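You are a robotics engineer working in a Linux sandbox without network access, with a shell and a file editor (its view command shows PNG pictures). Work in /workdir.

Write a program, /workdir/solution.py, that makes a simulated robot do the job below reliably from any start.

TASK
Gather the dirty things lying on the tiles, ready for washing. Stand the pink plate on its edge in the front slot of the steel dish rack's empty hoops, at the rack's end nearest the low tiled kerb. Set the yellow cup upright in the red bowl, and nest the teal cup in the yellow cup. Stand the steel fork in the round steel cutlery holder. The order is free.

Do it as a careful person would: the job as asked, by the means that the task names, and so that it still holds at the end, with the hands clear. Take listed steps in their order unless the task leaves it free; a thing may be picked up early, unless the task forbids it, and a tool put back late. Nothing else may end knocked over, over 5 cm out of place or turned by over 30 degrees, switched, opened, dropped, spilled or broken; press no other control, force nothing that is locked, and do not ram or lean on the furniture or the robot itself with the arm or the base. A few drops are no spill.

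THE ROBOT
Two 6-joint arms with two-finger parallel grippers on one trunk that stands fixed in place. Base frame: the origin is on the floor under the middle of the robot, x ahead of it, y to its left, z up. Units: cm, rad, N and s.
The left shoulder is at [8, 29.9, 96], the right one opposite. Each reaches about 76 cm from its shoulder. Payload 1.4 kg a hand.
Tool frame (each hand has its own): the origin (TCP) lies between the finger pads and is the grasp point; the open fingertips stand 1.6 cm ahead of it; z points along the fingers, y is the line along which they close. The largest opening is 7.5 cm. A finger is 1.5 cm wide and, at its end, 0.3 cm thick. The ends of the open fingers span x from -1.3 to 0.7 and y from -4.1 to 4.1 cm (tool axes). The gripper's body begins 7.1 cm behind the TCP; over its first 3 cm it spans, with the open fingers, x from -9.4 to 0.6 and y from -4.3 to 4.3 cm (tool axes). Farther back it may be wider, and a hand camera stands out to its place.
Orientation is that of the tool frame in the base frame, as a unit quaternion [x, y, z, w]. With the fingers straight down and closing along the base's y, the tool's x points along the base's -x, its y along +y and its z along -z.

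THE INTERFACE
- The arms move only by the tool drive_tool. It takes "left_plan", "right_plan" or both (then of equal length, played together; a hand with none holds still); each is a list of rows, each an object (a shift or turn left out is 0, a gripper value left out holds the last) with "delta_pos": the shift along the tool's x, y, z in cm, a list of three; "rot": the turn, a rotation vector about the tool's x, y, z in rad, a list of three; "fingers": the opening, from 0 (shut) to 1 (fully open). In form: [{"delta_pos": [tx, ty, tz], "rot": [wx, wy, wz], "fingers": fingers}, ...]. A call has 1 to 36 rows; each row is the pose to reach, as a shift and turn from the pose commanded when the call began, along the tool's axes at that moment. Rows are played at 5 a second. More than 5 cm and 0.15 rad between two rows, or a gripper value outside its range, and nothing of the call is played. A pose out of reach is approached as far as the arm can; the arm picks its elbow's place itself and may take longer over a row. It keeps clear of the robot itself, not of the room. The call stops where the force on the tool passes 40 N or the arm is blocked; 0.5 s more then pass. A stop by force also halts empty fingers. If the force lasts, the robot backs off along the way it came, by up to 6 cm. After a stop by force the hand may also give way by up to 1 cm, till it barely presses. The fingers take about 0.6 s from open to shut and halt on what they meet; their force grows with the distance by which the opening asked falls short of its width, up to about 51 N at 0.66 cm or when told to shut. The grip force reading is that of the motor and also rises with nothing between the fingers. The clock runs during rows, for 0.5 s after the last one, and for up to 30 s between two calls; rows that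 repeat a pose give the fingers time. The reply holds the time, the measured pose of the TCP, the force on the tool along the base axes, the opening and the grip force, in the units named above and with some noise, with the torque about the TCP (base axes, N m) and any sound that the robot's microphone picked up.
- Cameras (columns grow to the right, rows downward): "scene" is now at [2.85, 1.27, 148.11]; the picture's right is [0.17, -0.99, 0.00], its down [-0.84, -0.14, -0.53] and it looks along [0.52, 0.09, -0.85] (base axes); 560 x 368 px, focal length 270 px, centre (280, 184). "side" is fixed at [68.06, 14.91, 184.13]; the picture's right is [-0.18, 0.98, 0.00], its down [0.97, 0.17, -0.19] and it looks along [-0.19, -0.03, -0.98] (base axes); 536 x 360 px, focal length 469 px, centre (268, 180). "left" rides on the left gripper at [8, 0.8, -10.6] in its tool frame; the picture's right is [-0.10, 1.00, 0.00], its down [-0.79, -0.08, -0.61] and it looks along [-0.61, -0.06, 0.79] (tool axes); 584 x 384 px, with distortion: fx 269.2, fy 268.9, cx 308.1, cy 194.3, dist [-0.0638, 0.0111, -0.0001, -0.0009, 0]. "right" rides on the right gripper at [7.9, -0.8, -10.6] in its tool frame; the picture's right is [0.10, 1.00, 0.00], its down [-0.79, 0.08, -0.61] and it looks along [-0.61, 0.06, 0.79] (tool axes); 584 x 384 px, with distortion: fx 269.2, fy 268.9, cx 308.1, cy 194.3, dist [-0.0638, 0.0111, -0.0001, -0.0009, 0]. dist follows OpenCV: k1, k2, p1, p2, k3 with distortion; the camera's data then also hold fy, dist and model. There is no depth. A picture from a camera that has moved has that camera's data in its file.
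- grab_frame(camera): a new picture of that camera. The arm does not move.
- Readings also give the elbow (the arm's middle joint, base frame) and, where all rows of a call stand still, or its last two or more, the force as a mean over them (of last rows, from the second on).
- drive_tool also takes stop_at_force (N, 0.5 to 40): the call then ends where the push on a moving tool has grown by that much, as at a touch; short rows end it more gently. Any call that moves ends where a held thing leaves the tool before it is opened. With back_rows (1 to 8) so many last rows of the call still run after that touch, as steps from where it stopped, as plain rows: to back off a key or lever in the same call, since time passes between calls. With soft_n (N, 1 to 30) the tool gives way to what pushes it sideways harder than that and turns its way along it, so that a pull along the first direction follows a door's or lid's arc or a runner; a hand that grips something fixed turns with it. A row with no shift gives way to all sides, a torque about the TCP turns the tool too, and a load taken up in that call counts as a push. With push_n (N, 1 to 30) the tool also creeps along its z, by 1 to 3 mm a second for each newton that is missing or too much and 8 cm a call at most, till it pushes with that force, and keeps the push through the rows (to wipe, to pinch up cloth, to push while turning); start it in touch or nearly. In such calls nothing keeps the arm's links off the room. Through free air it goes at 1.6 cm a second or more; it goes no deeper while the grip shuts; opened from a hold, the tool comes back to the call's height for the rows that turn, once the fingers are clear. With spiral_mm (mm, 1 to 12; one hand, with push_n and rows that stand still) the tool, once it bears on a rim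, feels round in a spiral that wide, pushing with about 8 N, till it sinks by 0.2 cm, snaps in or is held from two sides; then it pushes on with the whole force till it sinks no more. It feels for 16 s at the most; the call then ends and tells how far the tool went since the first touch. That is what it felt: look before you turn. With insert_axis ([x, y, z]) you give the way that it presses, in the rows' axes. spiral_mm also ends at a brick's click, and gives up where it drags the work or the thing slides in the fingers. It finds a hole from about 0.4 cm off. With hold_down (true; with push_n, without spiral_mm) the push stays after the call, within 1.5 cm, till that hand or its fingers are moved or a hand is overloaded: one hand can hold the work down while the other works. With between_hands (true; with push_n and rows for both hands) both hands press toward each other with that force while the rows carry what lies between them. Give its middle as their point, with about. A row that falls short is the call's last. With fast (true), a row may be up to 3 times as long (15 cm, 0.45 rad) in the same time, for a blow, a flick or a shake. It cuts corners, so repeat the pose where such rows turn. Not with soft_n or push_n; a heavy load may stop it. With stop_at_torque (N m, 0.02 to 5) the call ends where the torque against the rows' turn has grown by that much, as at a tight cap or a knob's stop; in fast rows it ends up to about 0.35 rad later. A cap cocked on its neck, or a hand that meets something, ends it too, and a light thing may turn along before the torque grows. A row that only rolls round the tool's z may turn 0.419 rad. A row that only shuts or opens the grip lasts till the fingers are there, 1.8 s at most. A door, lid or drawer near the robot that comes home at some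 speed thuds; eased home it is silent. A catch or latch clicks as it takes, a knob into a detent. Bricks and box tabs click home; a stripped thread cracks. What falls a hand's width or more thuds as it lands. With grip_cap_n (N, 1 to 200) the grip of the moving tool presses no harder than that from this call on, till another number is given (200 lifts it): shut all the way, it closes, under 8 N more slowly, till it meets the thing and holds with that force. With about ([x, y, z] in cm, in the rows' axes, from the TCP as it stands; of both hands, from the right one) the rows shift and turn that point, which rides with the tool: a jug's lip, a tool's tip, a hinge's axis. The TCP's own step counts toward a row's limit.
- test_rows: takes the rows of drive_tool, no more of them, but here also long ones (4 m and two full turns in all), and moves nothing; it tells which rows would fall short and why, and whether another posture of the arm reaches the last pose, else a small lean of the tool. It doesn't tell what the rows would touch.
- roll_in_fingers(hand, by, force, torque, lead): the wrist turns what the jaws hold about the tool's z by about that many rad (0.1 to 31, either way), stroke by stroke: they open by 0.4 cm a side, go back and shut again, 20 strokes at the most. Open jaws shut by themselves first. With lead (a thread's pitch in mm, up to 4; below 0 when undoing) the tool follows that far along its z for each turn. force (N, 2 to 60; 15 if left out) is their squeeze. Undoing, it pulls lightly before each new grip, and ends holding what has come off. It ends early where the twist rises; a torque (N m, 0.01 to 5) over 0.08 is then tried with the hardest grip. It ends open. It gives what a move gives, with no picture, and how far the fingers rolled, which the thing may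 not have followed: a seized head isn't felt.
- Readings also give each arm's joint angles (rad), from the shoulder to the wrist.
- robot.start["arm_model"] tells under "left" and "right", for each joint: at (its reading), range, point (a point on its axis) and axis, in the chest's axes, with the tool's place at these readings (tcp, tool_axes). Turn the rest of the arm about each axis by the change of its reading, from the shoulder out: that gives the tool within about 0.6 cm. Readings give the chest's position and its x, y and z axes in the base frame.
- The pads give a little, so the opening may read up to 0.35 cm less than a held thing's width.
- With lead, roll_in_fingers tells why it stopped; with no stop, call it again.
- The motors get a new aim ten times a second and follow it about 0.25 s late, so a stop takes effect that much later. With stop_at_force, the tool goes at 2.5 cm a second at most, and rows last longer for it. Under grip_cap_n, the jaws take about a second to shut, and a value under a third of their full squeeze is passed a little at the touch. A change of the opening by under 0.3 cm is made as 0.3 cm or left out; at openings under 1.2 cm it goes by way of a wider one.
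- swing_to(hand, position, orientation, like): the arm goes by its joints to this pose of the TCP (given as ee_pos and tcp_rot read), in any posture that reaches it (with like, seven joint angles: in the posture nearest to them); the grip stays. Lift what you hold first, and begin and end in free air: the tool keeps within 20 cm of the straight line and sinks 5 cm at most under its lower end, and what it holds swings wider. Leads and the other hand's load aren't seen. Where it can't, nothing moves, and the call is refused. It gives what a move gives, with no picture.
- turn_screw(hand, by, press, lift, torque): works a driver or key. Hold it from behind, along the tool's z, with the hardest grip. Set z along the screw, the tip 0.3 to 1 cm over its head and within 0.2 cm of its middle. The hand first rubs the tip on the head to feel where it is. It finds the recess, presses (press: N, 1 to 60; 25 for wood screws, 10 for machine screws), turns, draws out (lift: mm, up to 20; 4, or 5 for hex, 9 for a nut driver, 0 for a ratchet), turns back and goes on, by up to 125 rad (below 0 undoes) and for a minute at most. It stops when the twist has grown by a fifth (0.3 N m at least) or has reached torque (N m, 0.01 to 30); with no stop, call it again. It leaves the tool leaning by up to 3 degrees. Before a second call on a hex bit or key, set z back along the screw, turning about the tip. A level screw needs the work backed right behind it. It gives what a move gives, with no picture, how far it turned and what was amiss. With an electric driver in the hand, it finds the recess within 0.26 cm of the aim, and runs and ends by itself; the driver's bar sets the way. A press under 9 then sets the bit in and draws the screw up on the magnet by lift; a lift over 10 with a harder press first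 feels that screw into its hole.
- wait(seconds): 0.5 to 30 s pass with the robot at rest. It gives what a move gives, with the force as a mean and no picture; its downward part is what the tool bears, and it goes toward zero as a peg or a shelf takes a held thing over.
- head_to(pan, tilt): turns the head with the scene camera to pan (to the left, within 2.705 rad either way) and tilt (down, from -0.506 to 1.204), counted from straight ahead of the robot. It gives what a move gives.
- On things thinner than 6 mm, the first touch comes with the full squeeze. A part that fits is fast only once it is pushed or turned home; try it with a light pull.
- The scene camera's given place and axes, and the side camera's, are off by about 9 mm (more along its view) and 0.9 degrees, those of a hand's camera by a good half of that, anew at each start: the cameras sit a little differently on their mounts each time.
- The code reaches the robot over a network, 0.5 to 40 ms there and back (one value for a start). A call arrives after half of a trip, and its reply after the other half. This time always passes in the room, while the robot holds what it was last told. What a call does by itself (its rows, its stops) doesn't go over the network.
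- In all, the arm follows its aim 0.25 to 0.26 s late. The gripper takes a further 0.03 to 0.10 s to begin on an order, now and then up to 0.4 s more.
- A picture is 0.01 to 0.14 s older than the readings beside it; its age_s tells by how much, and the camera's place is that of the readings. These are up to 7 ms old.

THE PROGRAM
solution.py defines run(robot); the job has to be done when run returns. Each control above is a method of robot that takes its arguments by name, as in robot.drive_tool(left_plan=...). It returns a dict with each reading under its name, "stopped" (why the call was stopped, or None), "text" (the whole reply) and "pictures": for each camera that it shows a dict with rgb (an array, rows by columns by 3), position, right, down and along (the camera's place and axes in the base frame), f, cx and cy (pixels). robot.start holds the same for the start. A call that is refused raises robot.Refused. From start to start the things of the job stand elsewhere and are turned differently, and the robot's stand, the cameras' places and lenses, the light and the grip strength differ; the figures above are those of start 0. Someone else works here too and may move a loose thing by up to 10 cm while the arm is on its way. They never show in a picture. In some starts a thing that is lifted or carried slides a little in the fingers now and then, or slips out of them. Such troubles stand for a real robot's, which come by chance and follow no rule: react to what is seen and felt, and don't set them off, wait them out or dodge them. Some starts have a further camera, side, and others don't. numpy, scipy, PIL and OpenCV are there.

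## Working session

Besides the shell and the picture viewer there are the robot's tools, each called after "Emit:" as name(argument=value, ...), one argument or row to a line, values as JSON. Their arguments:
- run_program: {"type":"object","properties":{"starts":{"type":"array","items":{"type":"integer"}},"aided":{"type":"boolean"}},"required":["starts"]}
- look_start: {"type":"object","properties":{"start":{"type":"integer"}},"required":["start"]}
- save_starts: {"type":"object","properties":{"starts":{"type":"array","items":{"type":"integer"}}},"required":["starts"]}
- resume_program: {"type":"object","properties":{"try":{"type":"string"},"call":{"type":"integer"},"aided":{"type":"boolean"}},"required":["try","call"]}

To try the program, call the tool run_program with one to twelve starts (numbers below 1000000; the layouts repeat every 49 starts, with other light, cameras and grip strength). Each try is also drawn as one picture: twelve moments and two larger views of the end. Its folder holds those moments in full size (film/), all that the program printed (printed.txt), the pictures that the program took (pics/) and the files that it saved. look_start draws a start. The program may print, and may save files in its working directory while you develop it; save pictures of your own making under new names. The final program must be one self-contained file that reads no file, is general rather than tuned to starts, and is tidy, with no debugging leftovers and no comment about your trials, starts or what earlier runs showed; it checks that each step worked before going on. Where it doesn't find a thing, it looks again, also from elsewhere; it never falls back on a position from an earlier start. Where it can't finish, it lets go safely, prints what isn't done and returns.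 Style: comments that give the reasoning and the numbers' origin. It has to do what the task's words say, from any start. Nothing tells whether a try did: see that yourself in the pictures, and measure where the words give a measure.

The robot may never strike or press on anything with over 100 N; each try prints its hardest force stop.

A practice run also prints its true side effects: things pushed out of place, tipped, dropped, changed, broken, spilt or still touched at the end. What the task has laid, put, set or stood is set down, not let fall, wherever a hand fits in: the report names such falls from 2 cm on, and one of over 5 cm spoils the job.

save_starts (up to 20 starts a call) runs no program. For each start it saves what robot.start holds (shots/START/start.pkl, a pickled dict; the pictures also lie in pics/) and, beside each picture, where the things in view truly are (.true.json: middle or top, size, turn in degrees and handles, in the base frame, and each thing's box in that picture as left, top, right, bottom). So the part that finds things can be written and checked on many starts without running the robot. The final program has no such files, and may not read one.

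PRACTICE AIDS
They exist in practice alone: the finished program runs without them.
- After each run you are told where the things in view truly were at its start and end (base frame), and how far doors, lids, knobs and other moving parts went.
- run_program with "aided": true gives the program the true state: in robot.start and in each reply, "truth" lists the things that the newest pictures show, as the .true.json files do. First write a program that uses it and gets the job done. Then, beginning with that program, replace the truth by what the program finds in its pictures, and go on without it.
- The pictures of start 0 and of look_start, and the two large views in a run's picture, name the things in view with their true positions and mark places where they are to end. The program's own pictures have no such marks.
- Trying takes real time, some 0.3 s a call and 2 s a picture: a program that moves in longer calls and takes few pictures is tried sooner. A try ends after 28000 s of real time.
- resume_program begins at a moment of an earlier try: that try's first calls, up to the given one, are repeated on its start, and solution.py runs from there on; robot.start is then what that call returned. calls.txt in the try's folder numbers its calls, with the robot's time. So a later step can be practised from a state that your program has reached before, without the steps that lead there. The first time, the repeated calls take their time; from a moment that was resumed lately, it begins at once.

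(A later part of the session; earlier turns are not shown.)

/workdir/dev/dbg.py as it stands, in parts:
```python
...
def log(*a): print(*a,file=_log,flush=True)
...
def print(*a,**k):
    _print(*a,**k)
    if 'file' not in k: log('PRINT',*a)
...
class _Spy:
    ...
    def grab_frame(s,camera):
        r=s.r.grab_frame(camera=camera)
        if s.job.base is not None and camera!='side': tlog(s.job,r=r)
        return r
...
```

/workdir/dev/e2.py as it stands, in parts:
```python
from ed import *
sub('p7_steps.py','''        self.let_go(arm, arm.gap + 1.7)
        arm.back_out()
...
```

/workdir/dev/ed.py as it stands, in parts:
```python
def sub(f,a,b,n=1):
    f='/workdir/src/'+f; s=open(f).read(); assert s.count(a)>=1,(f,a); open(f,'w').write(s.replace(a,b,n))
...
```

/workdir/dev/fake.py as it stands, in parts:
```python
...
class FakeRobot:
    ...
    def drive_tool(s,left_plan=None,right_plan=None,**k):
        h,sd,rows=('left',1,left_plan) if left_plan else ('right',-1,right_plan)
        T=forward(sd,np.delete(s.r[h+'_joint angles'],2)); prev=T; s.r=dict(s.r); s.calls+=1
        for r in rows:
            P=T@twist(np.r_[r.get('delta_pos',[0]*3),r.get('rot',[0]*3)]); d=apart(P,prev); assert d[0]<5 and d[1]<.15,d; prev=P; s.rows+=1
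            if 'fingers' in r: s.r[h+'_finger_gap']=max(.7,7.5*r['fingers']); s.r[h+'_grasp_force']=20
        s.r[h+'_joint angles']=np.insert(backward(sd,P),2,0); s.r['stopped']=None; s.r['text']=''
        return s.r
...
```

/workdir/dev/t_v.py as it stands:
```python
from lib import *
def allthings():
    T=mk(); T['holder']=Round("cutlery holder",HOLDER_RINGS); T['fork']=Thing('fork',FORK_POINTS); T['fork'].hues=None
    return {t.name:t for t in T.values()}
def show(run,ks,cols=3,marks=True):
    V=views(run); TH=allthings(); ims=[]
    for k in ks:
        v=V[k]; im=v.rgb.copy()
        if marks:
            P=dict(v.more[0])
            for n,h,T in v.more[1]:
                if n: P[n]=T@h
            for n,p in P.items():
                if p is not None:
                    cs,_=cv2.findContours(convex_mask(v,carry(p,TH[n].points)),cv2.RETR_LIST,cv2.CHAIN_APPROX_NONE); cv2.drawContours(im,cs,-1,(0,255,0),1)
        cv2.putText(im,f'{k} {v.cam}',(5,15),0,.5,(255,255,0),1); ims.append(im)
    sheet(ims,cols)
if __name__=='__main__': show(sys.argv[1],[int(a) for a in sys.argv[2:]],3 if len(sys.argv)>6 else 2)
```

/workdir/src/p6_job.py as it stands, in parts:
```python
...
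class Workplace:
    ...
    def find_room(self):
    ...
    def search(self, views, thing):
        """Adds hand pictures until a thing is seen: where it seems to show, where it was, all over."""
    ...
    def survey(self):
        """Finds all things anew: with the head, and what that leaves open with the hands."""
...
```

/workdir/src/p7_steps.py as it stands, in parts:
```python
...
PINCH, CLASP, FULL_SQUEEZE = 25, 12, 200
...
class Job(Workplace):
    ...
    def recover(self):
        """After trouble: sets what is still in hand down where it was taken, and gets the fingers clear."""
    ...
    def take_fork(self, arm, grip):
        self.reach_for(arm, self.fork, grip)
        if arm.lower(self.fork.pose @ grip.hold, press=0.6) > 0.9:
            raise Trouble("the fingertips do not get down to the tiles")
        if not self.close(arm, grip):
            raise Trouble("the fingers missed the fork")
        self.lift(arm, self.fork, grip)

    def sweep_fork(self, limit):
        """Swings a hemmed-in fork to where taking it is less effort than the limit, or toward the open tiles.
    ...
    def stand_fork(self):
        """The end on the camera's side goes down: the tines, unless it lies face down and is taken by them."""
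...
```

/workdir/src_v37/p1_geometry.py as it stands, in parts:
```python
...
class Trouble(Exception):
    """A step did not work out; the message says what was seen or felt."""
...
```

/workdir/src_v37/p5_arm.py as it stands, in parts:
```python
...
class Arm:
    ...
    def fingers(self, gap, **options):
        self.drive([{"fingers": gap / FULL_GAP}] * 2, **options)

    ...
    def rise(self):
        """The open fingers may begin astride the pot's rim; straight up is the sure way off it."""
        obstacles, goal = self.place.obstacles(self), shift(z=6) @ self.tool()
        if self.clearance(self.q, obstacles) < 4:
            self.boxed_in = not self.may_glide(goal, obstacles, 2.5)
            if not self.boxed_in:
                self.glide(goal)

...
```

```bash
cd /workdir; grep -n -A200 "^>stand_fork" runs/040_start327/log.txt | cut -c1-190 | grep -v "red bowl\|teal cup\|yellow cup\|pink plate\|cutlery holder" | head -110; cd dev; n=$(grep -E "look [0-9]+|overview" ../runs/040_start327/log.txt | tail -1 | awk '{print $2}'); python3 - <<E
from t_v import *
show('040_start327',[$n-2,$n-1,$n],3,False)
E
```

```text
154:>stand_fork
155-   t=144.5 right 25 rows at [-36.59 -20.5   89.47] err [ 0.04 -0.26  0.93] 0.8 deg F [-5.9 -3.1 -0.2] gap 7.51 0.1 slack 0.16  
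156-  look 17 right sd 0.28
157-   t=150.2 right 23 rows at [-43.94  -7.21  85.58] err [0.28 0.37 0.6 ] 1.4 deg F [ 0.1 -1.7  2.2] gap 7.51 0.0 slack 0.54  
158-  look 18 right sd 0.19
159-   t=152.8 right 9 rows at [-48.54 -25.46  87.18] err [-0.49  0.03 -1.02] 1.6 deg F [ 4.   4.3 -0.7] gap 7.51 0.0 slack 0.91  
160-  look 19 right sd 0.19
161->reach_for right fork 
162-   t=160.3 right 31 rows at [-51.65 -16.84  83.64] err [0.01 0.05 0.03] 0.3 deg F [-0.7 -6.6  1.4] gap 3.02 0.1 slack 0.53  
163-  look 20 right sd 0.15
164->refit  fork
165-     -> [-51.54 -16.91  74.99] -30
166-   t=161.9 right 4 rows at [-53.09 -15.67  79.46] err [0.19 0.22 0.25] 0.7 deg F [0.1 0.  1.9] gap 3.02 0.2 slack 0.53  
167-   t=162.6 right 1 rows at [-53.25 -15.87  79.23] err [0.03 0.02 0.02] 0.3 deg F [ 0.7 -0.8  1.4] gap 3.02 0.1 slack 0.54  
168-   t=164.2 right 5 rows at [-53.28 -15.92  76.81] err [ 0.   -0.03  0.81] 0.4 deg F [-0.5 -2.   4.7] gap 3.02 0.4 slack 0.55  
169-   t=166.3 fingers 0 -> 0.75 42.7 [-53.25 -16.04  76.81] F [-1.6 -1.6  4.3]  
170->lift right fork 
171-   t=168.3 right 5 rows at [-53.63 -16.39  79.71] err [-0.38 -0.34 -2.1 ] 1.5 deg F [-0.2  0.5  0. ] gap 0.0 31.2 slack 0.55 stopped in row 5 (right hand): the held thing left the tool; 
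172-!lift: the right arm was stopped: stopped in row 5 (right hand): the held thing left the tool; the commanded pose is now the measured one
173-!stand_fork: the right arm was stopped: stopped in row 5 (right hand): the held thing left the tool; the commanded pose is now the measured one
174-PRINT fork: the right arm was stopped: stopped in row 5 (right hand): the held thing left the tool; the commanded pose is now the measured one
175->recover
176->let_go right 
177-   t=169.5 fingers 2.5 -> 2.49 0.0 [-53.64 -16.39  79.71] F [0.4 0.2 0.1]  
178->back_out
179-   t=171.2 right 6 rows at [-55.37 -15.57  84.64] err [ 0.   -0.35 -0.69] 1.3 deg F [ 0.5 -3.6 -1.9] gap 2.49 0.0 slack 0.54  
180->survey
181-   t=180.1 right 37 rows at [-74.3  -67.45 101.83] err [-0.08  0.27 -0.17] 0.3 deg F [-0.9  3.1 -3.6] gap 2.49 0.1 slack 0.09  
182-      TRUE fork [-53.97 -18.36  76.  ] tilt 0 yaw -30 [74.9, 77.2] 
183-  overview 21
184->look_at  
185-   t=188.0 right 31 rows at [-50.91 -21.44  94.28] err [ 0.38 -0.71  0.51] 1.0 deg F [-6.  -8.6 -3.3] gap 2.49 0.0 slack 0.18  
186-  look 22 right sd 0.15
187-   t=196.1 right 27 rows at [-73.79 -67.52 101.52] err [ 0.5   0.15 -0.5 ] 0.7 deg F [ 1.7 -1.7 -0.4] gap 2.49 0.2 slack 0.10  
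193-     fork ([-52.4, -17.8, 75.0], -30, 0) 
194-<survey cpu 4s
195:>stand_fork
196->reach_for right fork 
197-   t=205.7 right 37 rows at [-51.08 -18.76  83.63] err [-0.13 -0.14 -0.05] 0.2 deg F [-0.9 -1.9 -0.2] gap 2.99 0.0 slack 0.39  
198-  look 23 right sd 0.12
199->refit  fork
200-     -> [-52.48 -17.68  74.99] -30
201-   t=207.5 right 5 rows at [-53.55 -16.55  79.54] err [0.45 0.25 0.26] 0.8 deg F [ 0.5 -1.1  2.3] gap 2.99 0.0 slack 0.46  
202-   t=208.2 right 1 rows at [-53.96 -16.83  79.08] err [ 0.05 -0.03 -0.19] 0.4 deg F [1.  1.3 0.9] gap 2.99 0.0 slack 0.46  
203-   t=209.5 right 4 rows at [-53.93 -16.63  76.69] err [0.08 0.17 0.61] 0.2 deg F [-0.6 -1.1  5.4] gap 2.99 0.2 slack 0.47  
204-   t=211.7 fingers 0 -> 0.75 43.5 [-54.02 -16.75  76.72] F [-1.4 -3.5  3.8]  
205->lift right fork 
206-   t=213.6 right 5 rows at [-54.23 -17.25  80.07] err [-0.21 -0.49 -1.65] 1.5 deg F [ 0.5 -0.5  0.4] gap 0.0 27.7 slack 0.48 stopped in row 5 (right hand): the held thing left the tool; 
207-!lift: the right arm was stopped: stopped in row 5 (right hand): the held thing left the tool; the commanded pose is now the measured one
208-!stand_fork: the right arm was stopped: stopped in row 5 (right hand): the held thing left the tool; the commanded pose is now the measured one
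209-PRINT fork: the right arm was stopped: stopped in row 5 (right hand): the held thing left the tool; the commanded pose is now the measured one
210->recover
211->let_go right 
212-   t=214.8 fingers 2.5 -> 2.49 0.0 [-54.23 -17.25  80.07] F [-1.2  0.5 -0.6]  
213->back_out
214-   t=216.3 right 5 rows at [-55.14 -16.9   85.32] err [-0.06 -0.34 -0.66] 1.2 deg F [-0.1  0.  -2.5] gap 2.49 0.0 slack 0.50  
215->survey
216-   t=225.2 right 37 rows at [-74.39 -67.63 101.92] err [-0.1   0.06 -0.07] 0.3 deg F [-0.5  1.9 -1.7] gap 2.49 0.0 slack 0.09  
217-      TRUE fork [-54.65 -19.21  76.  ] tilt 1 yaw -31 [74.8, 77.2] 
218-  overview 24
219->look_at  
220-   t=233.1 right 31 rows at [-51.68 -22.22  94.59] err [ 0.51 -0.53  0.82] 1.2 deg F [-4.9 -7.  -2.3] gap 2.49 0.0 slack 0.21  
221-  look 25 right sd 0.12
222-   t=241.4 right 27 rows at [-73.97 -67.77 101.83] err [ 0.36 -0.1  -0.17] 0.9 deg F [0.7 0.9 1. ] gap 2.49 0.0 slack 0.10  
228-     fork ([-53.1, -18.7, 75.0], -31, 0) 
229-<survey cpu 4s
230:>stand_fork
231->move_fork   
232->reach_for left fork 
233-   t=248.5 left 21 rows at [-57.42 -15.56  83.89] err [-0.03  0.53  0.25] 0.8 deg F [-3.3  4.   0.6] gap 3.02 0.1 slack 0.91  
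234-  look 26 left sd 0.11
235->refit  fork
236-     -> [-52.87 -18.72  74.99] -32
237-   t=250.7 left 7 rows at [-52.86 -19.17  79.29] err [-0.08 -0.39  0.05] 0.3 deg F [-3.6  4.   0.9] gap 3.02 0.1 slack 0.81  
238-   t=251.4 left 1 rows at [-52.59 -19.06  79.2 ] err [ 0.18 -0.28 -0.04] 0.6 deg F [ 0.6 -2.   0.4] gap 3.02 0.1 slack 0.82  
239-   t=252.2 left 1 rows at [-52.92 -18.62  78.89] err [-0.14  0.16 -0.35] 0.4 deg F [-3.   2.5  0.1] gap 3.02 0.1 slack 0.82  
240-   t=253.0 left 1 rows at [-52.96 -18.72  79.09] err [-0.18  0.06 -0.16] 0.5 deg F [-0.6  1.1 -0.2] gap 3.02 0.0 slack 0.82  
241-   t=254.3 left 4 rows at [-52.54 -19.24  76.88] err [ 0.24 -0.46  0.83] 1.2 deg F [-1.  -1.   3.9] gap 3.04 0.8 slack 0.83  
242-   t=256.4 fingers 0 -> 0.61 32.8 [-52.51 -19.09  76.87] F [-2.5  1.5  2.1]  
243->lift left fork 
244-   t=258.0 left 5 rows at [-52.77 -18.6   80.56] err [-0.26  0.49 -1.31] 1.6 deg F [ 0.3 -2.3 -4. ] gap 0.61 32.4 slack 0.81  
245-   t=259.5 left 5 rows at [-43.88 -22.31  81.8 ] err [ 0.06 -0.22  1.16] 1.4 deg F [-7.4  5.1  0.7] gap 0.61 32.7 slack 0.57  
246-   t=261.4 left 7 rows at [-43.84 -22.26  76.95] err [ 0.11 -0.16  0.6 ] 0.3 deg F [-1.5  0.7  2.7] gap 0.61 33.1 slack 0.59  
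247->let_go left 
248-   t=262.6 fingers 2.81 -> 2.81 0.1 [-43.72 -22.16  76.86] F [-1.7  1.7  2. ]  
249->back_out
250-   t=264.3 left 6 rows at [-44.52 -21.    81.46] err [ 0.   -0.18 -1.19] 0.5 deg F [ 5.9 -6.1 -2.3] gap 2.81 0.0 slack 0.60  
251-   t=265.3 left 2 rows at [-44.57 -20.65  82.51] err [-0.05  0.16 -0.14] 0.5 deg F [ 0.3 -1.  -0.9] gap 2.81 0.1 slack 0.60  
252->survey
253-   t=271.8 left 29 rows at [-66.44  30.68 101.91] err [ 0.38  0.37 -0.06] 0.9 deg F [1.7 2.4 2.3] gap 2.81 0.1 slack 0.09  
254-      TRUE fork [-45.59 -22.48  76.1 ] tilt 0 yaw -60 [75.0, 77.2] 
255-  overview 27
261-     fork ([-44.6, -21.6, 75.3], -58, 0) 
262:>stand_fork
263->reach_for right fork 
264-   t=282.2 right 37 rows at [-44.35 -21.7   83.86] err [0.14 0.07 0.25] 0.2 deg F [-5.5 -9.7 -0.2] gap 2.99 0.0 slack 0.40  
265-  look 28 right sd 0.11
266->refit  fork
267-     -> [-44.07 -21.86  75.28] -60
268-   t=283.9 right 5 rows at [-45.13 -20.37  79.19] err [-0.03 -0.25 -0.02] 0.8 deg F [-2.9 -5.7  0.7] gap 2.99 0.0 slack 0.44  
269-   t=284.8 right 1 rows at [-44.86 -19.93  79.23] err [0.23 0.19 0.02] 0.5 deg F [-4.1 -9.7  1.8] gap 2.99 0.0 slack 0.42  
270-   t=285.5 right 1 rows at [-45.22 -20.24  78.99] err [-0.13 -0.12 -0.22] 0.6 deg F [-3.6 -7.1  1.8] gap 2.99 0.0 slack 0.43  
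271-   t=286.4 right 1 rows at [-45.15 -20.    79.  ] err [-0.05  0.11 -0.21] 0.2 deg F [-3.  -6.5  1.4] gap 2.99 0.0 slack 0.43  
272-   t=287.8 right 4 rows at [-45.05 -19.88  76.73] err [0.04 0.24 0.72] 0.7 deg F [0.5 0.3 1.6] gap 2.99 0.0 slack 0.44  
273-   t=289.9 fingers 0 -> 0.78 23.2 [-45.06 -19.94  76.65] F [-2.8 -4.4  1.4]  
274->lift right fork 
275-   t=291.5 right 5 rows at [-45.33 -20.42  80.06] err [-0.27 -0.48 -1.59] 1.3 deg F [ 3.1  6.1 -3.2] gap 0.78 23.7 slack 0.42  
276-   t=297.2 right 23 rows at [-29.7  -29.78 101.08] err [-0.22  0.14  0.52] 0.6 deg F [3.5 1.9 1.3] gap 0.75 21.3 slack 0.64  
277-      TRUE fork [-30.85 -29.83  99.4 ] tilt 81 yaw -163 [89.6, 109.2]   IN HAND est-true [ 0.86 -0.05 -0.32] est tilt 75
278-  overview 29
```

View /workdir/m0.png

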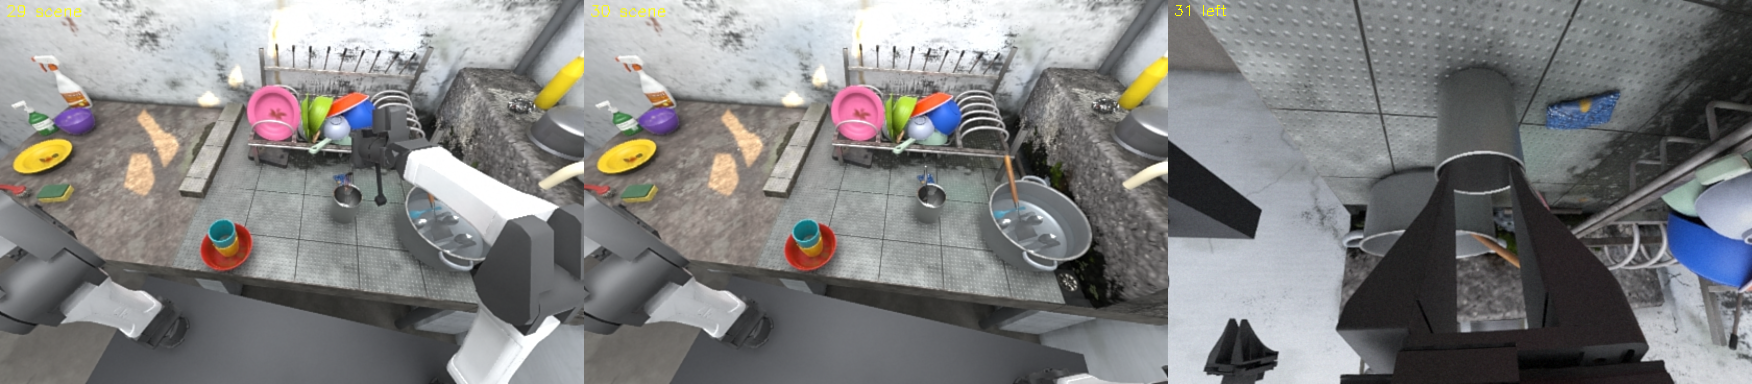

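```bash
cd /workdir/dev; cat > t_slip.py <<'E'
import re,glob,numpy as np
rows=[]
for f in sorted(glob.glob('/workdir/runs/*/log.txt')):
    run=f.split('/')[-2]
    if int(run[:3])<22: continue
    L=open(f).read().split('\n')
    for i,l in enumerate(L):
        if re.match(r'>lift \w+ fork',l):
            m=re.search(r'fingers 0 -> ([\d.]+) ([\d.]+) \[(.*?)\] F \[(.*?)\]',L[i-1])
            if not m: continue
            out='ok'; n=0
            for k in L[i+1:]:
                if k.startswith('>let_go'): break
                if ' rows at' in k: n+=1
                if k.startswith('!'): out=f'LOST move {n} '+re.sub(r'.*(row \d+|slipped|no free way|cannot reach).*',r'\1',k)[:40]; break
            rows.append((float(m[2]),float(m[1]),run,l.split()[1],m[4].split()[-1],out))
for r in sorted(rows): 
    if r[-1]!='ok': print(*r)
F=np.array([r[0] for r in rows]); lost=np.array([r[-1]!='ok' for r in rows])
for a,b in((0,22),(22,26),(26,32),(32,40),(40,70)):
    s=(F>=a)&(F<b); print(a,b,s.sum(),lost[s].sum())
E
python3 t_slip.py
```

```text
8.3 0.84 033_start202 right -0.2 LOST move 1 slipped
20.1 2.08 032_start181 right 20.2 LOST move 1 no free way
21.6 2.15 033_start181 right 18.9 LOST move 1 row 5
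22.0 1.82 033_start181 right 18.4 LOST move 1 row 5
22.8 2.21 037_start181 right 8.7 LOST move 2 row 7
23.0 2.15 032_start181 right 20.4 LOST move 1 no free way
23.1 2.18 037_start230 right 9.6 LOST move 2 row 1
34.2 0.88 033_start196 left 2.1 LOST move 2 row 7
39.9 0.8 030_start170 left 3.5 LOST move 1 row 5
41.3 0.76 033_start198 right 3.1 LOST move 1 row 5
41.3 0.77 033_start198 right 3.9 LOST move 1 row 5
42.7 0.75 040_start327 right 4.3 LOST move 1 row 5
43.5 0.75 040_start327 right 3.8 LOST move 1 row 5
0 22 8 3
22 26 22 4
26 32 9 0
32 40 27 2
40 70 35 4
```

```bash
cd /workdir; grep -n " 16[2-9]\.[0-9] s" runs/040_start327/calls.txt; grep -B3 -A1 "^>lift right fork" runs/033_start198/log.txt | cut -c1-170;  grep -B3 -A1 "^>lift left fork" runs/030_start170/log.txt | cut -c1-170; cat > solution.py <<'E'
import numpy as np
from scipy.spatial.transform import Rotation
H='right'
def run(robot):
    def show(tag,r):
        g=robot.grab_frame(camera=H)
        print(tag,r[H+'_ee_pos'],r[H+'_finger_gap'],r[H+'_grasp_force'],r['stopped'],[(t['centre'],t.get('tilt'),t.get('yaw')) for t in g.get('truth',[]) if t['name']=='fork'])
        return r
    def drive(rows,**k): return robot.drive_tool(**{H+'_plan':rows},**k)
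    r=show('start',robot.start)
    up=Rotation.from_quat(r[H+'_tcp_rot']).inv().apply([0,0,1])
    r=show('shut',drive([{'fingers':0}]*2,grip_cap_n=25))
    for k in range(5): r=show('up',drive([{'delta_pos':list(up*1.5)}]))
E
```

```text
95:95 162.6 s drive_tool
96:96 164.2 s drive_tool
97:97 166.3 s drive_tool
98:98 168.3 s drive_tool
99:99 169.5 s drive_tool
   t=136.9 right 1 rows at [-51.12 -28.43  79.21] err [ 0.1  -0.13 -0.07] 0.4 deg F [-1.7  2.8  0.3] gap 2.98 0.1 slack 0.51  
   t=138.2 right 4 rows at [-50.86 -28.63  76.66] err [ 0.36 -0.34  0.58] 0.9 deg F [-0.4  0.6  5.2] gap 2.98 0.0 slack 0.59  
   t=140.5 fingers 0 -> 0.77 41.3 [-51.06 -28.6   76.65] F [-3.4  2.6  3.9]  
>lift right fork 
   t=142.1 right 5 rows at [-51.48 -28.23  80.23] err [-0.43  0.37 -1.42] 1.3 deg F [ 0.3  0.2 -2. ] gap 0.0 0.1 slack 0.46 stopped in row 5 (right hand): the held thing 
--
   t=162.2 right 1 rows at [-51.32 -28.32  79.19] err [ 0.03 -0.02 -0.09] 0.4 deg F [-2.1  2.6  0.6] gap 3.0 0.0 slack 0.51  
   t=163.5 right 4 rows at [-51.19 -28.58  76.66] err [ 0.16 -0.28  0.58] 0.6 deg F [ 3.1 -2.4  3.8] gap 3.0 0.1 slack 0.59  
   t=165.6 fingers 0 -> 0.76 41.3 [-51.42 -28.58  76.66] F [-2.6  2.7  3.1]  
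>lift right fork 
   t=167.1 right 5 rows at [-51.66 -28.24  80.18] err [-0.24  0.33 -1.48] 1.5 deg F [ 0.7 -1.7 -1.7] gap 0.0 0.1 slack 0.46 stopped in row 5 (right hand): the held thing 
--
   t=187.2 right 1 rows at [-51.7  -28.17  79.32] err [ 0.1  -0.15  0.04] 0.3 deg F [-0.7  0.6  0.8] gap 3.0 0.0 slack 0.52  
   t=188.7 right 5 rows at [-51.57 -28.4   76.64] err [ 0.23 -0.38  0.56] 0.9 deg F [0.2 0.4 5.6] gap 3.0 0.1 slack 0.61  
   t=190.9 fingers 0 -> 0.77 41.5 [-51.81 -28.41  76.64] F [-0.7  1.4  3.5]  
>lift right fork 
   t=192.4 right 5 rows at [-52.16 -28.05  80.14] err [-0.35  0.36 -1.5 ] 1.3 deg F [-1.3  2.9 -2. ] gap 0.77 40.8 slack 0.48  
   t=141.1 left 5 rows at [-53.19 -20.44  79.33] err [ 0.06 -0.04  0.05] 0.6 deg F [-2.6  8.   1.1] gap 2.92 0.0 slack 0.41  
   t=142.6 left 5 rows at [-53.1  -20.68  76.74] err [ 0.15 -0.29  0.66] 0.7 deg F [ 2.  -3.5  5.7] gap 2.92 0.0 slack 0.49  
   t=144.6 fingers 0 -> 0.8 39.9 [-53.52 -20.61  76.72] F [-0.9  0.6  3.5]  
>lift left fork 
   t=146.7 left 5 rows at [-53.66 -20.18  79.91] err [-0.14  0.42 -1.81] 1.1 deg F [ 0.2 -0.1 -0.7] gap 0.0 34.2 slack 0.38 stopped in row 5 (left hand): the held thing l
--
   t=184.2 left 1 rows at [-53.75 -19.8   79.15] err [-0.03  0.15 -0.12] 0.4 deg F [-2.8  6.2  0.2] gap 3.0 0.0 slack 0.43  
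   t=185.5 left 4 rows at [-53.62 -20.51  76.76] err [ 0.11 -0.56  0.68] 1.1 deg F [-0.2  0.9  5.2] gap 3.0 0.1 slack 0.51  
   t=187.2 fingers 0 -> 0.8 21.4 [-53.85 -20.48  76.78] F [-0.3 -0.4  2.7]  
>lift left fork 
   t=188.7 left 5 rows at [-53.97 -19.98  79.99] err [-0.12  0.51 -1.79] 1.4 deg F [ 0.4 -1.2 -2.9] gap 0.8 21.9 slack 0.40  
```

Emit:
resume_program(
  try="040_start327",
  call=97,
  aided=true,
)

```text
start 327: the program ran to its end; ended at 172 s after 13 calls; force stops 0; side effects: none; picture: runs/041_start327/film.png
truly, at the start (base frame, cm): pink plate middle [51.7, 30.9, 76.7], turned -77.0 degrees; left front plate slot top [82.4, 25.2, 84.5], turned -85.0 degrees; yellow cup middle [59.0, 9.9, 79.0], turned -85.0 degrees; dirty bowl top [30.9, 27.8, 76.0], turned 93.0 degrees; teal cup middle [47.8, 8.1, 79.0], turned -74.0 degrees; dirty cup top [59.0, 9.9, 75.6], turned -85.0 degrees; fork middle [32.4, 4.1, 76.1], turned -26.0 degrees; spoon holder top [54.2, -7.7, 75.4], turned -39.0 degrees; big wash pot middle [51.9, -40.4, 81.3], turned -98.0 degrees; red bowl middle [30.9, 27.8, 78.2], turned 93.0 degrees; steel wok turner middle [60.4, -35.9, 85.1], turned -153.0 degrees; steel spoon holder middle [54.2, -7.7, 80.8], turned -39.0 degrees
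truly, at the end (base frame, cm): pink plate middle [83.6, 24.9, 94.7], turned 136.0 degrees; left front plate slot top [82.4, 25.2, 84.5], turned -85.0 degrees; yellow cup middle [31.9, 28.2, 80.0], turned -118.0 degrees; dirty bowl top [30.9, 27.8, 76.0], turned 93.0 degrees; teal cup middle [31.9, 28.2, 84.5], turned -41.0 degrees; dirty cup top [31.9, 28.2, 76.6], turned -118.0 degrees; fork middle [31.5, 3.5, 76.0], turned -25.0 degrees; spoon holder top [54.2, -7.7, 75.4], turned -39.0 degrees; red bowl middle [30.9, 27.8, 78.2], turned 93.0 degrees; steel spoon holder middle [54.2, -7.7, 80.8], turned -39.0 degrees; blue scouring sponge middle [69.2, -7.2, 75.9]
start [30.0, 6.59, 77.84] 0.75 43.1 None [([32.3, 3.9, 76.1], 0, -25.0)]
shut [30.0, 6.59, 77.84] 0.75 43.3 None [([32.3, 3.9, 76.1], 0, -25.0)]
up [29.92, 6.48, 77.92] 0.75 42.4 None [([32.3, 3.8, 76.1], 0, -25.0)]
up [29.57, 6.08, 78.69] 0.72 20.9 None [([31.8, 3.3, 76.2], 1, -25.0)]
up [29.69, 6.15, 80.26] 0.35 0.1 None [([31.5, 3.5, 76.1], 0, -25.0)]
up [29.68, 6.2, 80.28] 0.0 37.1 stopped in row 1 (right hand): the held thing left the tool; the commanded pose is now the measured one [([31.5, 3.5, 76.0], 1, -25.0)]
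up [29.6, 5.77, 80.91] 0.0 37.0 None [([31.5, 3.5, 76.0], 1, -25.0)]
```

```bash
cd /workdir; sed -i "s/r=show('shut',.*/r=show('ease',drive([{'fingers':(r[H+'_finger_gap']-0.25)\/7.5}]*2,grip_cap_n=200))/" solution.py; tail -3 solution.py
```

```text
    up=Rotation.from_quat(r[H+'_tcp_rot']).inv().apply([0,0,1])
    r=show('ease',drive([{'fingers':(r[H+'_finger_gap']-0.25)/7.5}]*2,grip_cap_n=200))
    for k in range(5): r=show('up',drive([{'delta_pos':list(up*1.5)}]))
```

Emit:
resume_program(
  try="040_start327",
  call=97,
  aided=true,
)

```text
start 327: the program ran to its end; ended at 171 s after 13 calls; force stops 0; side effects: dirty fork is still touched; picture: runs/042_start327/film.png
truly, at the start (base frame, cm): pink plate middle [51.7, 30.9, 76.7], turned -77.0 degrees; left front plate slot top [82.4, 25.2, 84.5], turned -85.0 degrees; yellow cup middle [59.0, 9.9, 79.0], turned -85.0 degrees; dirty bowl top [30.9, 27.8, 76.0], turned 93.0 degrees; teal cup middle [47.8, 8.1, 79.0], turned -74.0 degrees; dirty cup top [59.0, 9.9, 75.6], turned -85.0 degrees; fork middle [32.4, 4.1, 76.1], turned -26.0 degrees; spoon holder top [54.2, -7.7, 75.4], turned -39.0 degrees; big wash pot middle [51.9, -40.4, 81.3], turned -98.0 degrees; red bowl middle [30.9, 27.8, 78.2], turned 93.0 degrees; steel wok turner middle [60.4, -35.9, 85.1], turned -153.0 degrees; steel spoon holder middle [54.2, -7.7, 80.8], turned -39.0 degrees
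truly, at the end (base frame, cm): pink plate middle [83.6, 24.9, 94.7], turned 136.0 degrees; left front plate slot top [82.4, 25.2, 84.5], turned -85.0 degrees; yellow cup middle [31.9, 28.2, 80.0], turned -118.0 degrees; dirty bowl top [30.9, 27.8, 76.0], turned 93.0 degrees; teal cup middle [31.9, 28.2, 84.5], turned -41.0 degrees; dirty cup top [31.9, 28.2, 76.6], turned -118.0 degrees; fork middle [32.0, 3.5, 81.3], turned -26.0 degrees; spoon holder top [54.2, -7.7, 75.4], turned -39.0 degrees; red bowl middle [30.9, 27.8, 78.2], turned 93.0 degrees; steel spoon holder middle [54.2, -7.7, 80.8], turned -39.0 degrees; blue scouring sponge middle [69.2, -7.2, 75.9]
start [30.0, 6.59, 77.84] 0.75 43.1 None [([32.3, 3.9, 76.1], 0, -25.0)]
ease [30.0, 6.59, 77.84] 0.75 43.3 None [([32.3, 3.9, 76.1], 0, -25.0)]
up [29.92, 6.49, 77.92] 0.75 42.4 None [([32.3, 3.8, 76.1], 0, -25.0)]
up [29.66, 6.03, 78.63] 0.75 41.7 None [([32.0, 3.3, 76.8], 2, -26.0)]
up [29.75, 6.15, 80.16] 0.75 42.7 None [([32.0, 3.5, 78.3], 2, -26.0)]
up [29.76, 6.14, 81.67] 0.75 42.5 None [([32.0, 3.5, 79.8], 2, -26.0)]
up [29.7, 6.15, 83.07] 0.75 42.1 None [([32.0, 3.5, 81.2], 2, -26.0)]
```

```bash
cd /workdir; grep " 140.5 s\| 165.6 s" runs/033_start198/calls.txt; cat > solution.py <<'E'
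import numpy as np
from scipy.spatial.transform import Rotation
H='right'
def run(robot):
    def show(tag,r,pic=True):
        g=robot.grab_frame(camera=H) if pic else {}
        print(tag,r['t'],r[H+'_ee_pos'][2],r[H+'_finger_gap'],r[H+'_grasp_force'],r['stopped'],[(t['centre'],t.get('tilt')) for t in g.get('truth',[]) if t['name']=='fork'])
        return r
    def drive(rows,**k): return robot.drive_tool(**{H+'_plan':rows},**k)
    r=show('start',robot.start)
    up=Rotation.from_quat(r[H+'_tcp_rot']).inv().apply([0,0,1])
    for k in range(8): r=show('stay',drive([{'delta_pos':list(up*0.01)}]),False)
    r=show('up',drive([{'delta_pos':list(up*k)} for k in range(1,6)]))
    r=show('full',drive([{'fingers':0}]*2,grip_cap_n=200))
    for k in range(3): r=show('stay',drive([{'delta_pos':list(up*0.5)}]*10))
E
```

```text
89 140.5 s drive_tool
103 165.6 s drive_tool
```

Emit:
resume_program(
  try="040_start327",
  call=97,
  aided=true,
)

```text
start 327: the program ran to its end; ended at 182 s after 19 calls; force stops 0; side effects: dirty fork is still touched; picture: runs/043_start327/film.png
truly, at the start (base frame, cm): pink plate middle [51.7, 30.9, 76.7], turned -77.0 degrees; left front plate slot top [82.4, 25.2, 84.5], turned -85.0 degrees; yellow cup middle [59.0, 9.9, 79.0], turned -85.0 degrees; dirty bowl top [30.9, 27.8, 76.0], turned 93.0 degrees; teal cup middle [47.8, 8.1, 79.0], turned -74.0 degrees; dirty cup top [59.0, 9.9, 75.6], turned -85.0 degrees; fork middle [32.4, 4.1, 76.1], turned -26.0 degrees; spoon holder top [54.2, -7.7, 75.4], turned -39.0 degrees; big wash pot middle [51.9, -40.4, 81.3], turned -98.0 degrees; red bowl middle [30.9, 27.8, 78.2], turned 93.0 degrees; steel wok turner middle [60.4, -35.9, 85.1], turned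 -153.0 degrees; steel spoon holder middle [54.2, -7.7, 80.8], turned -39.0 degrees
truly, at the end (base frame, cm): pink plate middle [83.6, 24.9, 94.7], turned 136.0 degrees; left front plate slot top [82.4, 25.2, 84.5], turned -85.0 degrees; yellow cup middle [31.9, 28.2, 80.0], turned -118.0 degrees; dirty bowl top [30.9, 27.8, 76.0], turned 93.0 degrees; teal cup middle [31.9, 28.2, 84.5], turned -41.0 degrees; fork middle [32.0, 3.5, 80.3], turned -26.0 degrees; spoon holder top [54.2, -7.7, 75.4], turned -39.0 degrees; red bowl middle [30.9, 27.8, 78.2], turned 93.0 degrees; steel spoon holder middle [54.2, -7.7, 80.8], turned -39.0 degrees; blue scouring sponge middle [69.2, -7.2, 75.9]
start 166.3 77.84 0.75 43.1 None [([32.3, 3.9, 76.1], 0)]
stay 167.1 77.84 0.75 42.7 None []
stay 167.8 77.84 0.75 42.6 None []
stay 168.6 77.85 0.75 42.5 None []
stay 169.3 77.85 0.75 42.8 None []
stay 170.0 77.84 0.75 42.7 None []
stay 170.8 77.84 0.75 43.2 None []
stay 171.5 77.84 0.75 43.0 None []
stay 172.2 77.84 0.75 42.7 None []
up 173.8 80.69 0.75 42.5 None [([32.0, 3.5, 78.8], 2)]
full 174.7 80.68 0.75 43.1 None [([32.0, 3.5, 78.8], 2)]
stay 177.3 81.12 0.75 42.1 None [([32.0, 3.4, 79.3], 2)]
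stay 179.9 81.63 0.75 42.9 None [([32.0, 3.4, 79.8], 2)]
stay 182.4 82.12 0.75 42.7 None [([32.0, 3.5, 80.3], 2)]
```

```bash
cd /workdir/dev; cat > t_slip2.py <<'E'
import re,glob,numpy as np,sys
for f in sorted(glob.glob('/workdir/runs/*/log.txt')):
    run=f.split('/')[-2]
    if int(run[:3])<16: continue
    L=open(f).read().split('\n')
    full={}
    for i,l in enumerate(L):
        m=re.match(r'>lift (\w+) (\w+)',l)
        if m:
            c=re.search(r't=([\d.]+) fingers 0 -> ([\d.]+) ([\d.]+)',L[i-1]); p=re.search(r't=([\d.]+)',L[i-2])
            if not c: continue
            if m[2]=='pink': full[m[1]]=c[3]
            seq=[(float(c[2]),float(c[3]))]; out=''
            for k in L[i+1:]:
                if k.startswith('>let_go'): break
                g=re.search(r'gap ([\d.]+) ([\d.]+)',k)
                if g: seq.append((float(g[1]),float(g[2])))
                if k.startswith('!'): out='LOST' if re.search('left the tool|slipped',k) else 'other'; break
            F=[s[1] for s in seq]
            if m[2]!='pink' and (max(F)-min(F)>5 or out=='LOST'): print(run,m[1],m[2],'full',full.get(m[1]),'%.1fs'%(float(c[1])-float(p[1])),' '.join('%.2f/%.0f'%s for s in seq),out)
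E
python3 t_slip2.py
```

```text
016_start14 right fork full None 2.1s 0.96/29 0.62/44 0.00/0 
016_start20 right fork full None 2.4s 0.61/49 0.00/42 LOST
016_start20 left fork full None 2.6s 0.22/28 0.22/29 0.00/42 
016_start20 right fork full None 2.3s 0.64/24 0.64/25 0.00/42 
017_start14 left teal full None 3.3s 0.42/28 0.44/21 0.42/26 0.42/28 0.42/26 0.42/26 
017_start20 left yellow full None 3.1s 0.58/28 0.58/21 0.54/26 0.54/26 0.54/26 0.54/25 0.54/25 
017_start34 right fork full 58.2 2.0s 2.16/21 0.00/45 LOST
017_start36 right fork full 50.1 2.9s 0.76/42 0.64/38 0.62/36 0.62/36 0.62/36 
017_start39 right fork full None 1.7s 1.70/21 1.70/21 1.70/21 1.65/26 
017_start39 right fork full None 2.1s 0.73/38 0.00/34 LOST
017_start39 right fork full None 2.1s 0.78/35 0.00/30 LOST
017_start7 right fork full None 1.9s 1.31/25 1.28/24 1.28/24 0.00/43 LOST
018_start1 right yellow full None 2.7s 0.44/26 0.44/21 0.44/20 other
018_start4 right yellow full None 3.0s 0.44/28 0.44/23 0.44/23 other
018_start4 left yellow full None 1.7s 6.55/13 6.55/13 3.92/0 LOST
019_start61 left fork full 59.1 2.1s 0.73/44 0.73/44 0.00/0 LOST
019_start88 right fork full None 2.2s 1.14/17 0.66/37 0.65/36 0.63/35 0.63/36 
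021_start88 left teal full None 3.3s 0.46/27 0.46/28 0.48/22 0.48/22 0.48/22 
027_start14 left teal full None 3.0s 0.42/28 0.42/21 0.42/22 other
029_start111 right teal full None 3.2s 0.31/24 0.31/24 0.00/44 LOST
030_start170 left fork full 52.4 2.0s 0.80/40 0.00/34 LOST
030_start171 left yellow full None 3.2s 0.46/27 0.46/27 0.47/22 0.47/21 0.47/21 0.47/21 0.47/22 0.47/21 
033_start181 right fork full 58.1 2.7s 1.82/22 0.00/44 LOST
033_start181 right fork full 58.1 2.5s 2.15/22 0.00/36 LOST
033_start196 left fork full 50.5 1.9s 0.88/34 0.88/34 0.00/40 LOST
033_start198 right fork full 53.8 2.3s 0.77/41 0.00/0 LOST
033_start198 right fork full 53.8 2.1s 0.76/41 0.00/0 LOST
033_start202 right fork full None 1.9s 0.84/8 0.88/0 LOST
037_start181 right fork full 58.0 2.1s 2.21/23 2.21/21 0.00/27 LOST
037_start208 right fork full None 2.4s 1.29/18 1.27/24 1.27/24 1.27/23 
037_start230 right fork full 57.8 2.2s 2.18/23 2.16/24 0.00/40 LOST
037_start232 right fork full 49.5 2.9s 0.93/26 0.61/43 0.61/43 0.61/44 
040_start300 right yellow full None 2.8s 0.50/30 0.50/29 0.50/22 0.49/21 0.49/21 0.49/20 0.49/20 0.49/21 0.49/21 
040_start327 right fork full None 2.1s 0.75/43 0.00/31 LOST
040_start327 right fork full None 2.2s 0.75/44 0.00/28 LOST
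040_start327 right fork full None 2.1s 0.78/23 0.78/24 0.75/21 0.75/21 0.75/21 0.75/21 0.70/48 
```

```bash
cd /workdir; cat > solution.py <<'E'
import numpy as np
from scipy.spatial.transform import Rotation
H='right'
OPT={}
def run(robot):
    def show(tag,r,pic=True):
        g=robot.grab_frame(camera=H) if pic else {}
        print(tag,r['t'],r[H+'_ee_pos'][2],r[H+'_finger_gap'],r[H+'_grasp_force'],r['stopped'],[(t['centre'],t.get('tilt')) for t in g.get('truth',[]) if t['name']=='fork'])
        return r
    def drive(rows,**k): return robot.drive_tool(**{H+'_plan':rows},**k)
    r=show('start',robot.start,False)
    up=Rotation.from_quat(r[H+'_tcp_rot']).inv().apply([0,0,1])
    r=show('up',drive([{'delta_pos':list(up*k)} for k in range(1,6)],**OPT))
    for k in range(2): r=show('stay',drive([{'delta_pos':list(up*0.5)}]*10))
E
```

```text
(no output)
```

Emit:
resume_program(
  try="040_start327",
  call=97,
  aided=true,
)

```text
start 327: the program ran to its end; ended at 173 s after 6 calls; force stops 0; side effects: dirty fork is still touched; picture: runs/044_start327/film.png
truly, at the start (base frame, cm): pink plate middle [51.7, 30.9, 76.7], turned -77.0 degrees; left front plate slot top [82.4, 25.2, 84.5], turned -85.0 degrees; yellow cup middle [59.0, 9.9, 79.0], turned -85.0 degrees; dirty bowl top [30.9, 27.8, 76.0], turned 93.0 degrees; teal cup middle [47.8, 8.1, 79.0], turned -74.0 degrees; dirty cup top [59.0, 9.9, 75.6], turned -85.0 degrees; fork middle [32.4, 4.1, 76.1], turned -26.0 degrees; spoon holder top [54.2, -7.7, 75.4], turned -39.0 degrees; big wash pot middle [51.9, -40.4, 81.3], turned -98.0 degrees; red bowl middle [30.9, 27.8, 78.2], turned 93.0 degrees; steel wok turner middle [60.4, -35.9, 85.1], turned -153.0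 degrees; steel spoon holder middle [54.2, -7.7, 80.8], turned -39.0 degrees
truly, at the end (base frame, cm): pink plate middle [83.6, 24.9, 94.7], turned 136.0 degrees; left front plate slot top [82.4, 25.2, 84.5], turned -85.0 degrees; yellow cup middle [31.9, 28.2, 80.0], turned -118.0 degrees; teal cup middle [31.9, 28.2, 84.5], turned -41.0 degrees; fork middle [32.0, 3.5, 79.9], turned -26.0 degrees; spoon holder top [54.2, -7.7, 75.4], turned -39.0 degrees; red bowl middle [30.9, 27.8, 78.2], turned 93.0 degrees; steel spoon holder middle [54.2, -7.7, 80.8], turned -39.0 degrees; blue scouring sponge middle [69.2, -7.2, 75.9]
start 166.3 77.84 0.75 43.1 None []
up 167.8 80.67 0.75 42.3 None [([32.0, 3.4, 78.8], 2)]
stay 170.4 81.13 0.75 42.6 None [([32.0, 3.4, 79.3], 2)]
stay 173.0 81.72 0.75 42.8 None [([32.0, 3.5, 79.9], 2)]
```

Emit:
resume_program(
  try="033_start198",
  call=89,
  aided=true,
)

```text
start 198: the program ran to its end; ended at 148 s after 6 calls; force stops 0; side effects: none; picture: runs/045_start198/film.png
truly, at the start (base frame, cm): pink plate middle [54.7, -17.8, 76.7], turned 102.0 degrees; left front plate slot top [83.0, -26.8, 84.5], turned -92.0 degrees; yellow cup middle [58.0, -39.1, 79.0], turned -92.0 degrees; dirty bowl top [32.0, -12.3, 76.0], turned -98.0 degrees; teal cup middle [48.1, -42.1, 79.0], turned 76.0 degrees; dirty cup top [58.0, -39.1, 75.6], turned -92.0 degrees; fork middle [30.3, -51.7, 76.1], turned 110.0 degrees; spoon holder top [50.8, -62.5, 75.4], turned -154.0 degrees; red bowl middle [32.0, -12.3, 78.2], turned -98.0 degrees; sponge middle [50.4, 56.2, 76.6]; steel spoon holder middle [50.8, -62.5, 80.8], turned -154.0 degrees
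truly, at the end (base frame, cm): pink plate middle [84.2, -27.0, 94.4], turned -112.0 degrees; left front plate slot top [83.0, -26.8, 84.5], turned -92.0 degrees; yellow cup middle [32.4, -12.2, 80.0], turned -121.0 degrees; dirty bowl top [32.0, -12.3, 76.0], turned -98.0 degrees; teal cup middle [32.4, -12.2, 84.5], turned 137.0 degrees; dirty cup top [32.4, -12.2, 76.6], turned -121.0 degrees; fork middle [30.2, -51.6, 76.1], turned 109.0 degrees; spoon holder top [50.8, -62.5, 75.4], turned -154.0 degrees; steel spoon holder middle [50.8, -62.5, 80.8], turned -154.0 degrees; blue scouring sponge middle [66.0, -57.4, 75.9]; big wash pot middle [44.9, -88.3, 81.3], turned -105.0 degrees; steel wok turner middle [53.9, -84.8, 85.1], turned -160.0 degrees; red bowl middle [32.0, -12.3, 78.2], turned -98.0 degrees; sponge middle [50.4, 56.2, 76.6]
start 140.5 77.08 0.77 41.1 None []
up 142.6 80.62 0.0 41.5 stopped in row 5 (right hand): the held thing left the tool; the commanded pose is now the measured one [([30.2, -51.6, 76.1], 0)]
stay 145.1 80.75 0.0 41.5 None [([30.2, -51.6, 76.1], 0)]
stay 147.7 81.05 0.0 41.8 None [([30.2, -51.6, 76.1], 0)]
```

```bash
cd /workdir; sed -i 's/^OPT={}/OPT=dict(grip_cap_n=200)/' solution.py
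```

```text
(no output)
```

Emit:
resume_program(
  try="033_start198",
  call=89,
  aided=true,
)

```text
start 198: the program ran to its end; ended at 147 s after 6 calls; force stops 0; side effects: dirty fork is still touched; picture: runs/046_start198/film.png
truly, at the start (base frame, cm): pink plate middle [54.7, -17.8, 76.7], turned 102.0 degrees; left front plate slot top [83.0, -26.8, 84.5], turned -92.0 degrees; yellow cup middle [58.0, -39.1, 79.0], turned -92.0 degrees; dirty bowl top [32.0, -12.3, 76.0], turned -98.0 degrees; teal cup middle [48.1, -42.1, 79.0], turned 76.0 degrees; dirty cup top [58.0, -39.1, 75.6], turned -92.0 degrees; fork middle [30.3, -51.7, 76.1], turned 110.0 degrees; spoon holder top [50.8, -62.5, 75.4], turned -154.0 degrees; red bowl middle [32.0, -12.3, 78.2], turned -98.0 degrees; sponge middle [50.4, 56.2, 76.6]; steel spoon holder middle [50.8, -62.5, 80.8], turned -154.0 degrees
truly, at the end (base frame, cm): pink plate middle [84.2, -27.0, 94.4], turned -112.0 degrees; left front plate slot top [83.0, -26.8, 84.5], turned -92.0 degrees; yellow cup middle [32.4, -12.2, 80.0], turned -121.0 degrees; dirty bowl top [32.0, -12.3, 76.0], turned -98.0 degrees; teal cup middle [32.4, -12.2, 84.5], turned 137.0 degrees; dirty cup top [32.4, -12.2, 76.6], turned -121.0 degrees; fork middle [30.0, -51.2, 80.5], turned 110.0 degrees; spoon holder top [50.8, -62.5, 75.4], turned -154.0 degrees; steel spoon holder middle [50.8, -62.5, 80.8], turned -154.0 degrees; blue scouring sponge middle [66.0, -57.4, 75.9]; big wash pot middle [44.9, -88.3, 81.3], turned -105.0 degrees; steel wok turner middle [53.9, -84.8, 85.1], turned -160.0 degrees; red bowl middle [32.0, -12.3, 78.2], turned -98.0 degrees; sponge middle [50.4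, 56.2, 76.6]
start 140.5 77.08 0.77 41.1 None []
up 142.0 80.54 0.77 41.5 None [([30.0, -51.2, 79.5], 1)]
stay 144.6 81.07 0.77 41.5 None [([30.0, -51.1, 80.0], 1)]
stay 147.1 81.51 0.77 41.9 None [([30.0, -51.2, 80.5], 1)]
```

Emit:
resume_program(
  try="033_start198",
  call=103,
  aided=true,
)

```text
start 198: the program ran to its end; ended at 172 s after 6 calls; force stops 0; side effects: dirty fork is still touched; picture: runs/047_start198/film.png
truly, at the start (base frame, cm): pink plate middle [54.7, -17.8, 76.7], turned 102.0 degrees; left front plate slot top [83.0, -26.8, 84.5], turned -92.0 degrees; yellow cup middle [58.0, -39.1, 79.0], turned -92.0 degrees; dirty bowl top [32.0, -12.3, 76.0], turned -98.0 degrees; teal cup middle [48.1, -42.1, 79.0], turned 76.0 degrees; dirty cup top [58.0, -39.1, 75.6], turned -92.0 degrees; fork middle [30.3, -51.7, 76.1], turned 110.0 degrees; spoon holder top [50.8, -62.5, 75.4], turned -154.0 degrees; red bowl middle [32.0, -12.3, 78.2], turned -98.0 degrees; sponge middle [50.4, 56.2, 76.6]; steel spoon holder middle [50.8, -62.5, 80.8], turned -154.0 degrees
truly, at the end (base frame, cm): pink plate middle [84.2, -27.0, 94.4], turned -112.0 degrees; left front plate slot top [83.0, -26.8, 84.5], turned -92.0 degrees; yellow cup middle [32.4, -12.2, 80.0], turned -121.0 degrees; dirty bowl top [32.0, -12.3, 76.0], turned -98.0 degrees; teal cup middle [32.4, -12.2, 84.5], turned 137.0 degrees; dirty cup top [32.4, -12.2, 76.6], turned -121.0 degrees; fork middle [30.1, -50.9, 81.0], turned 111.0 degrees; spoon holder top [50.8, -62.5, 75.4], turned -154.0 degrees; steel spoon holder middle [50.8, -62.5, 80.8], turned -154.0 degrees; blue scouring sponge middle [66.0, -57.4, 75.9]; big wash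 pot middle [44.9, -88.3, 81.3], turned -105.0 degrees; steel wok turner middle [53.9, -84.8, 85.1], turned -160.0 degrees; red bowl middle [32.0, -12.3, 78.2], turned -98.0 degrees; sponge middle [50.4, 56.2, 76.6]
start 165.5 77.14 0.83 26.9 None []
up 167.0 81.14 0.83 27.3 None [([30.1, -50.9, 80.1], 1)]
stay 169.6 81.63 0.83 27.3 None [([30.1, -50.9, 80.6], 1)]
stay 172.1 82.07 0.83 27.0 None [([30.1, -50.9, 81.0], 1)]
```

```bash
cd /workdir/dev; cat > e3.py <<'E'
from ed import *
sub('p7_steps.py','''            raise Trouble("the fingers missed the fork")
''','''            raise Trouble("the fingers missed the fork")
        # The cap makes the jaws shut gently, but to keep to it they may open for a moment.
        arm.fingers(0, grip_cap_n=FULL_SQUEEZE)
''')
E
python3 e3.py; cat > forkloop.py <<'E'


def _work(self):
    self.find_room()
    for arm in self.arms: arm.rise()
    see=self.see; n=0
    for k in range(7):
        self.see=see
        self.survey()
        if self.fork.pose is None: return ['lost fork']
        if k%2==0: self.tried=[]
        def stop(*a): raise Trouble('ok')
        self.see=stop
        try: self.stand_fork()
        except Trouble as t:
            if str(t)!='ok': print(str(t)[:90]); self.doubtful.add(self.fork)
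            else: n+=1
            self.recover()
    return [f'{n} carries']
Job.work=_work
E
./build.sh dev/dbg.py dev/forkloop.py
```

```text
2172 solution.py
```

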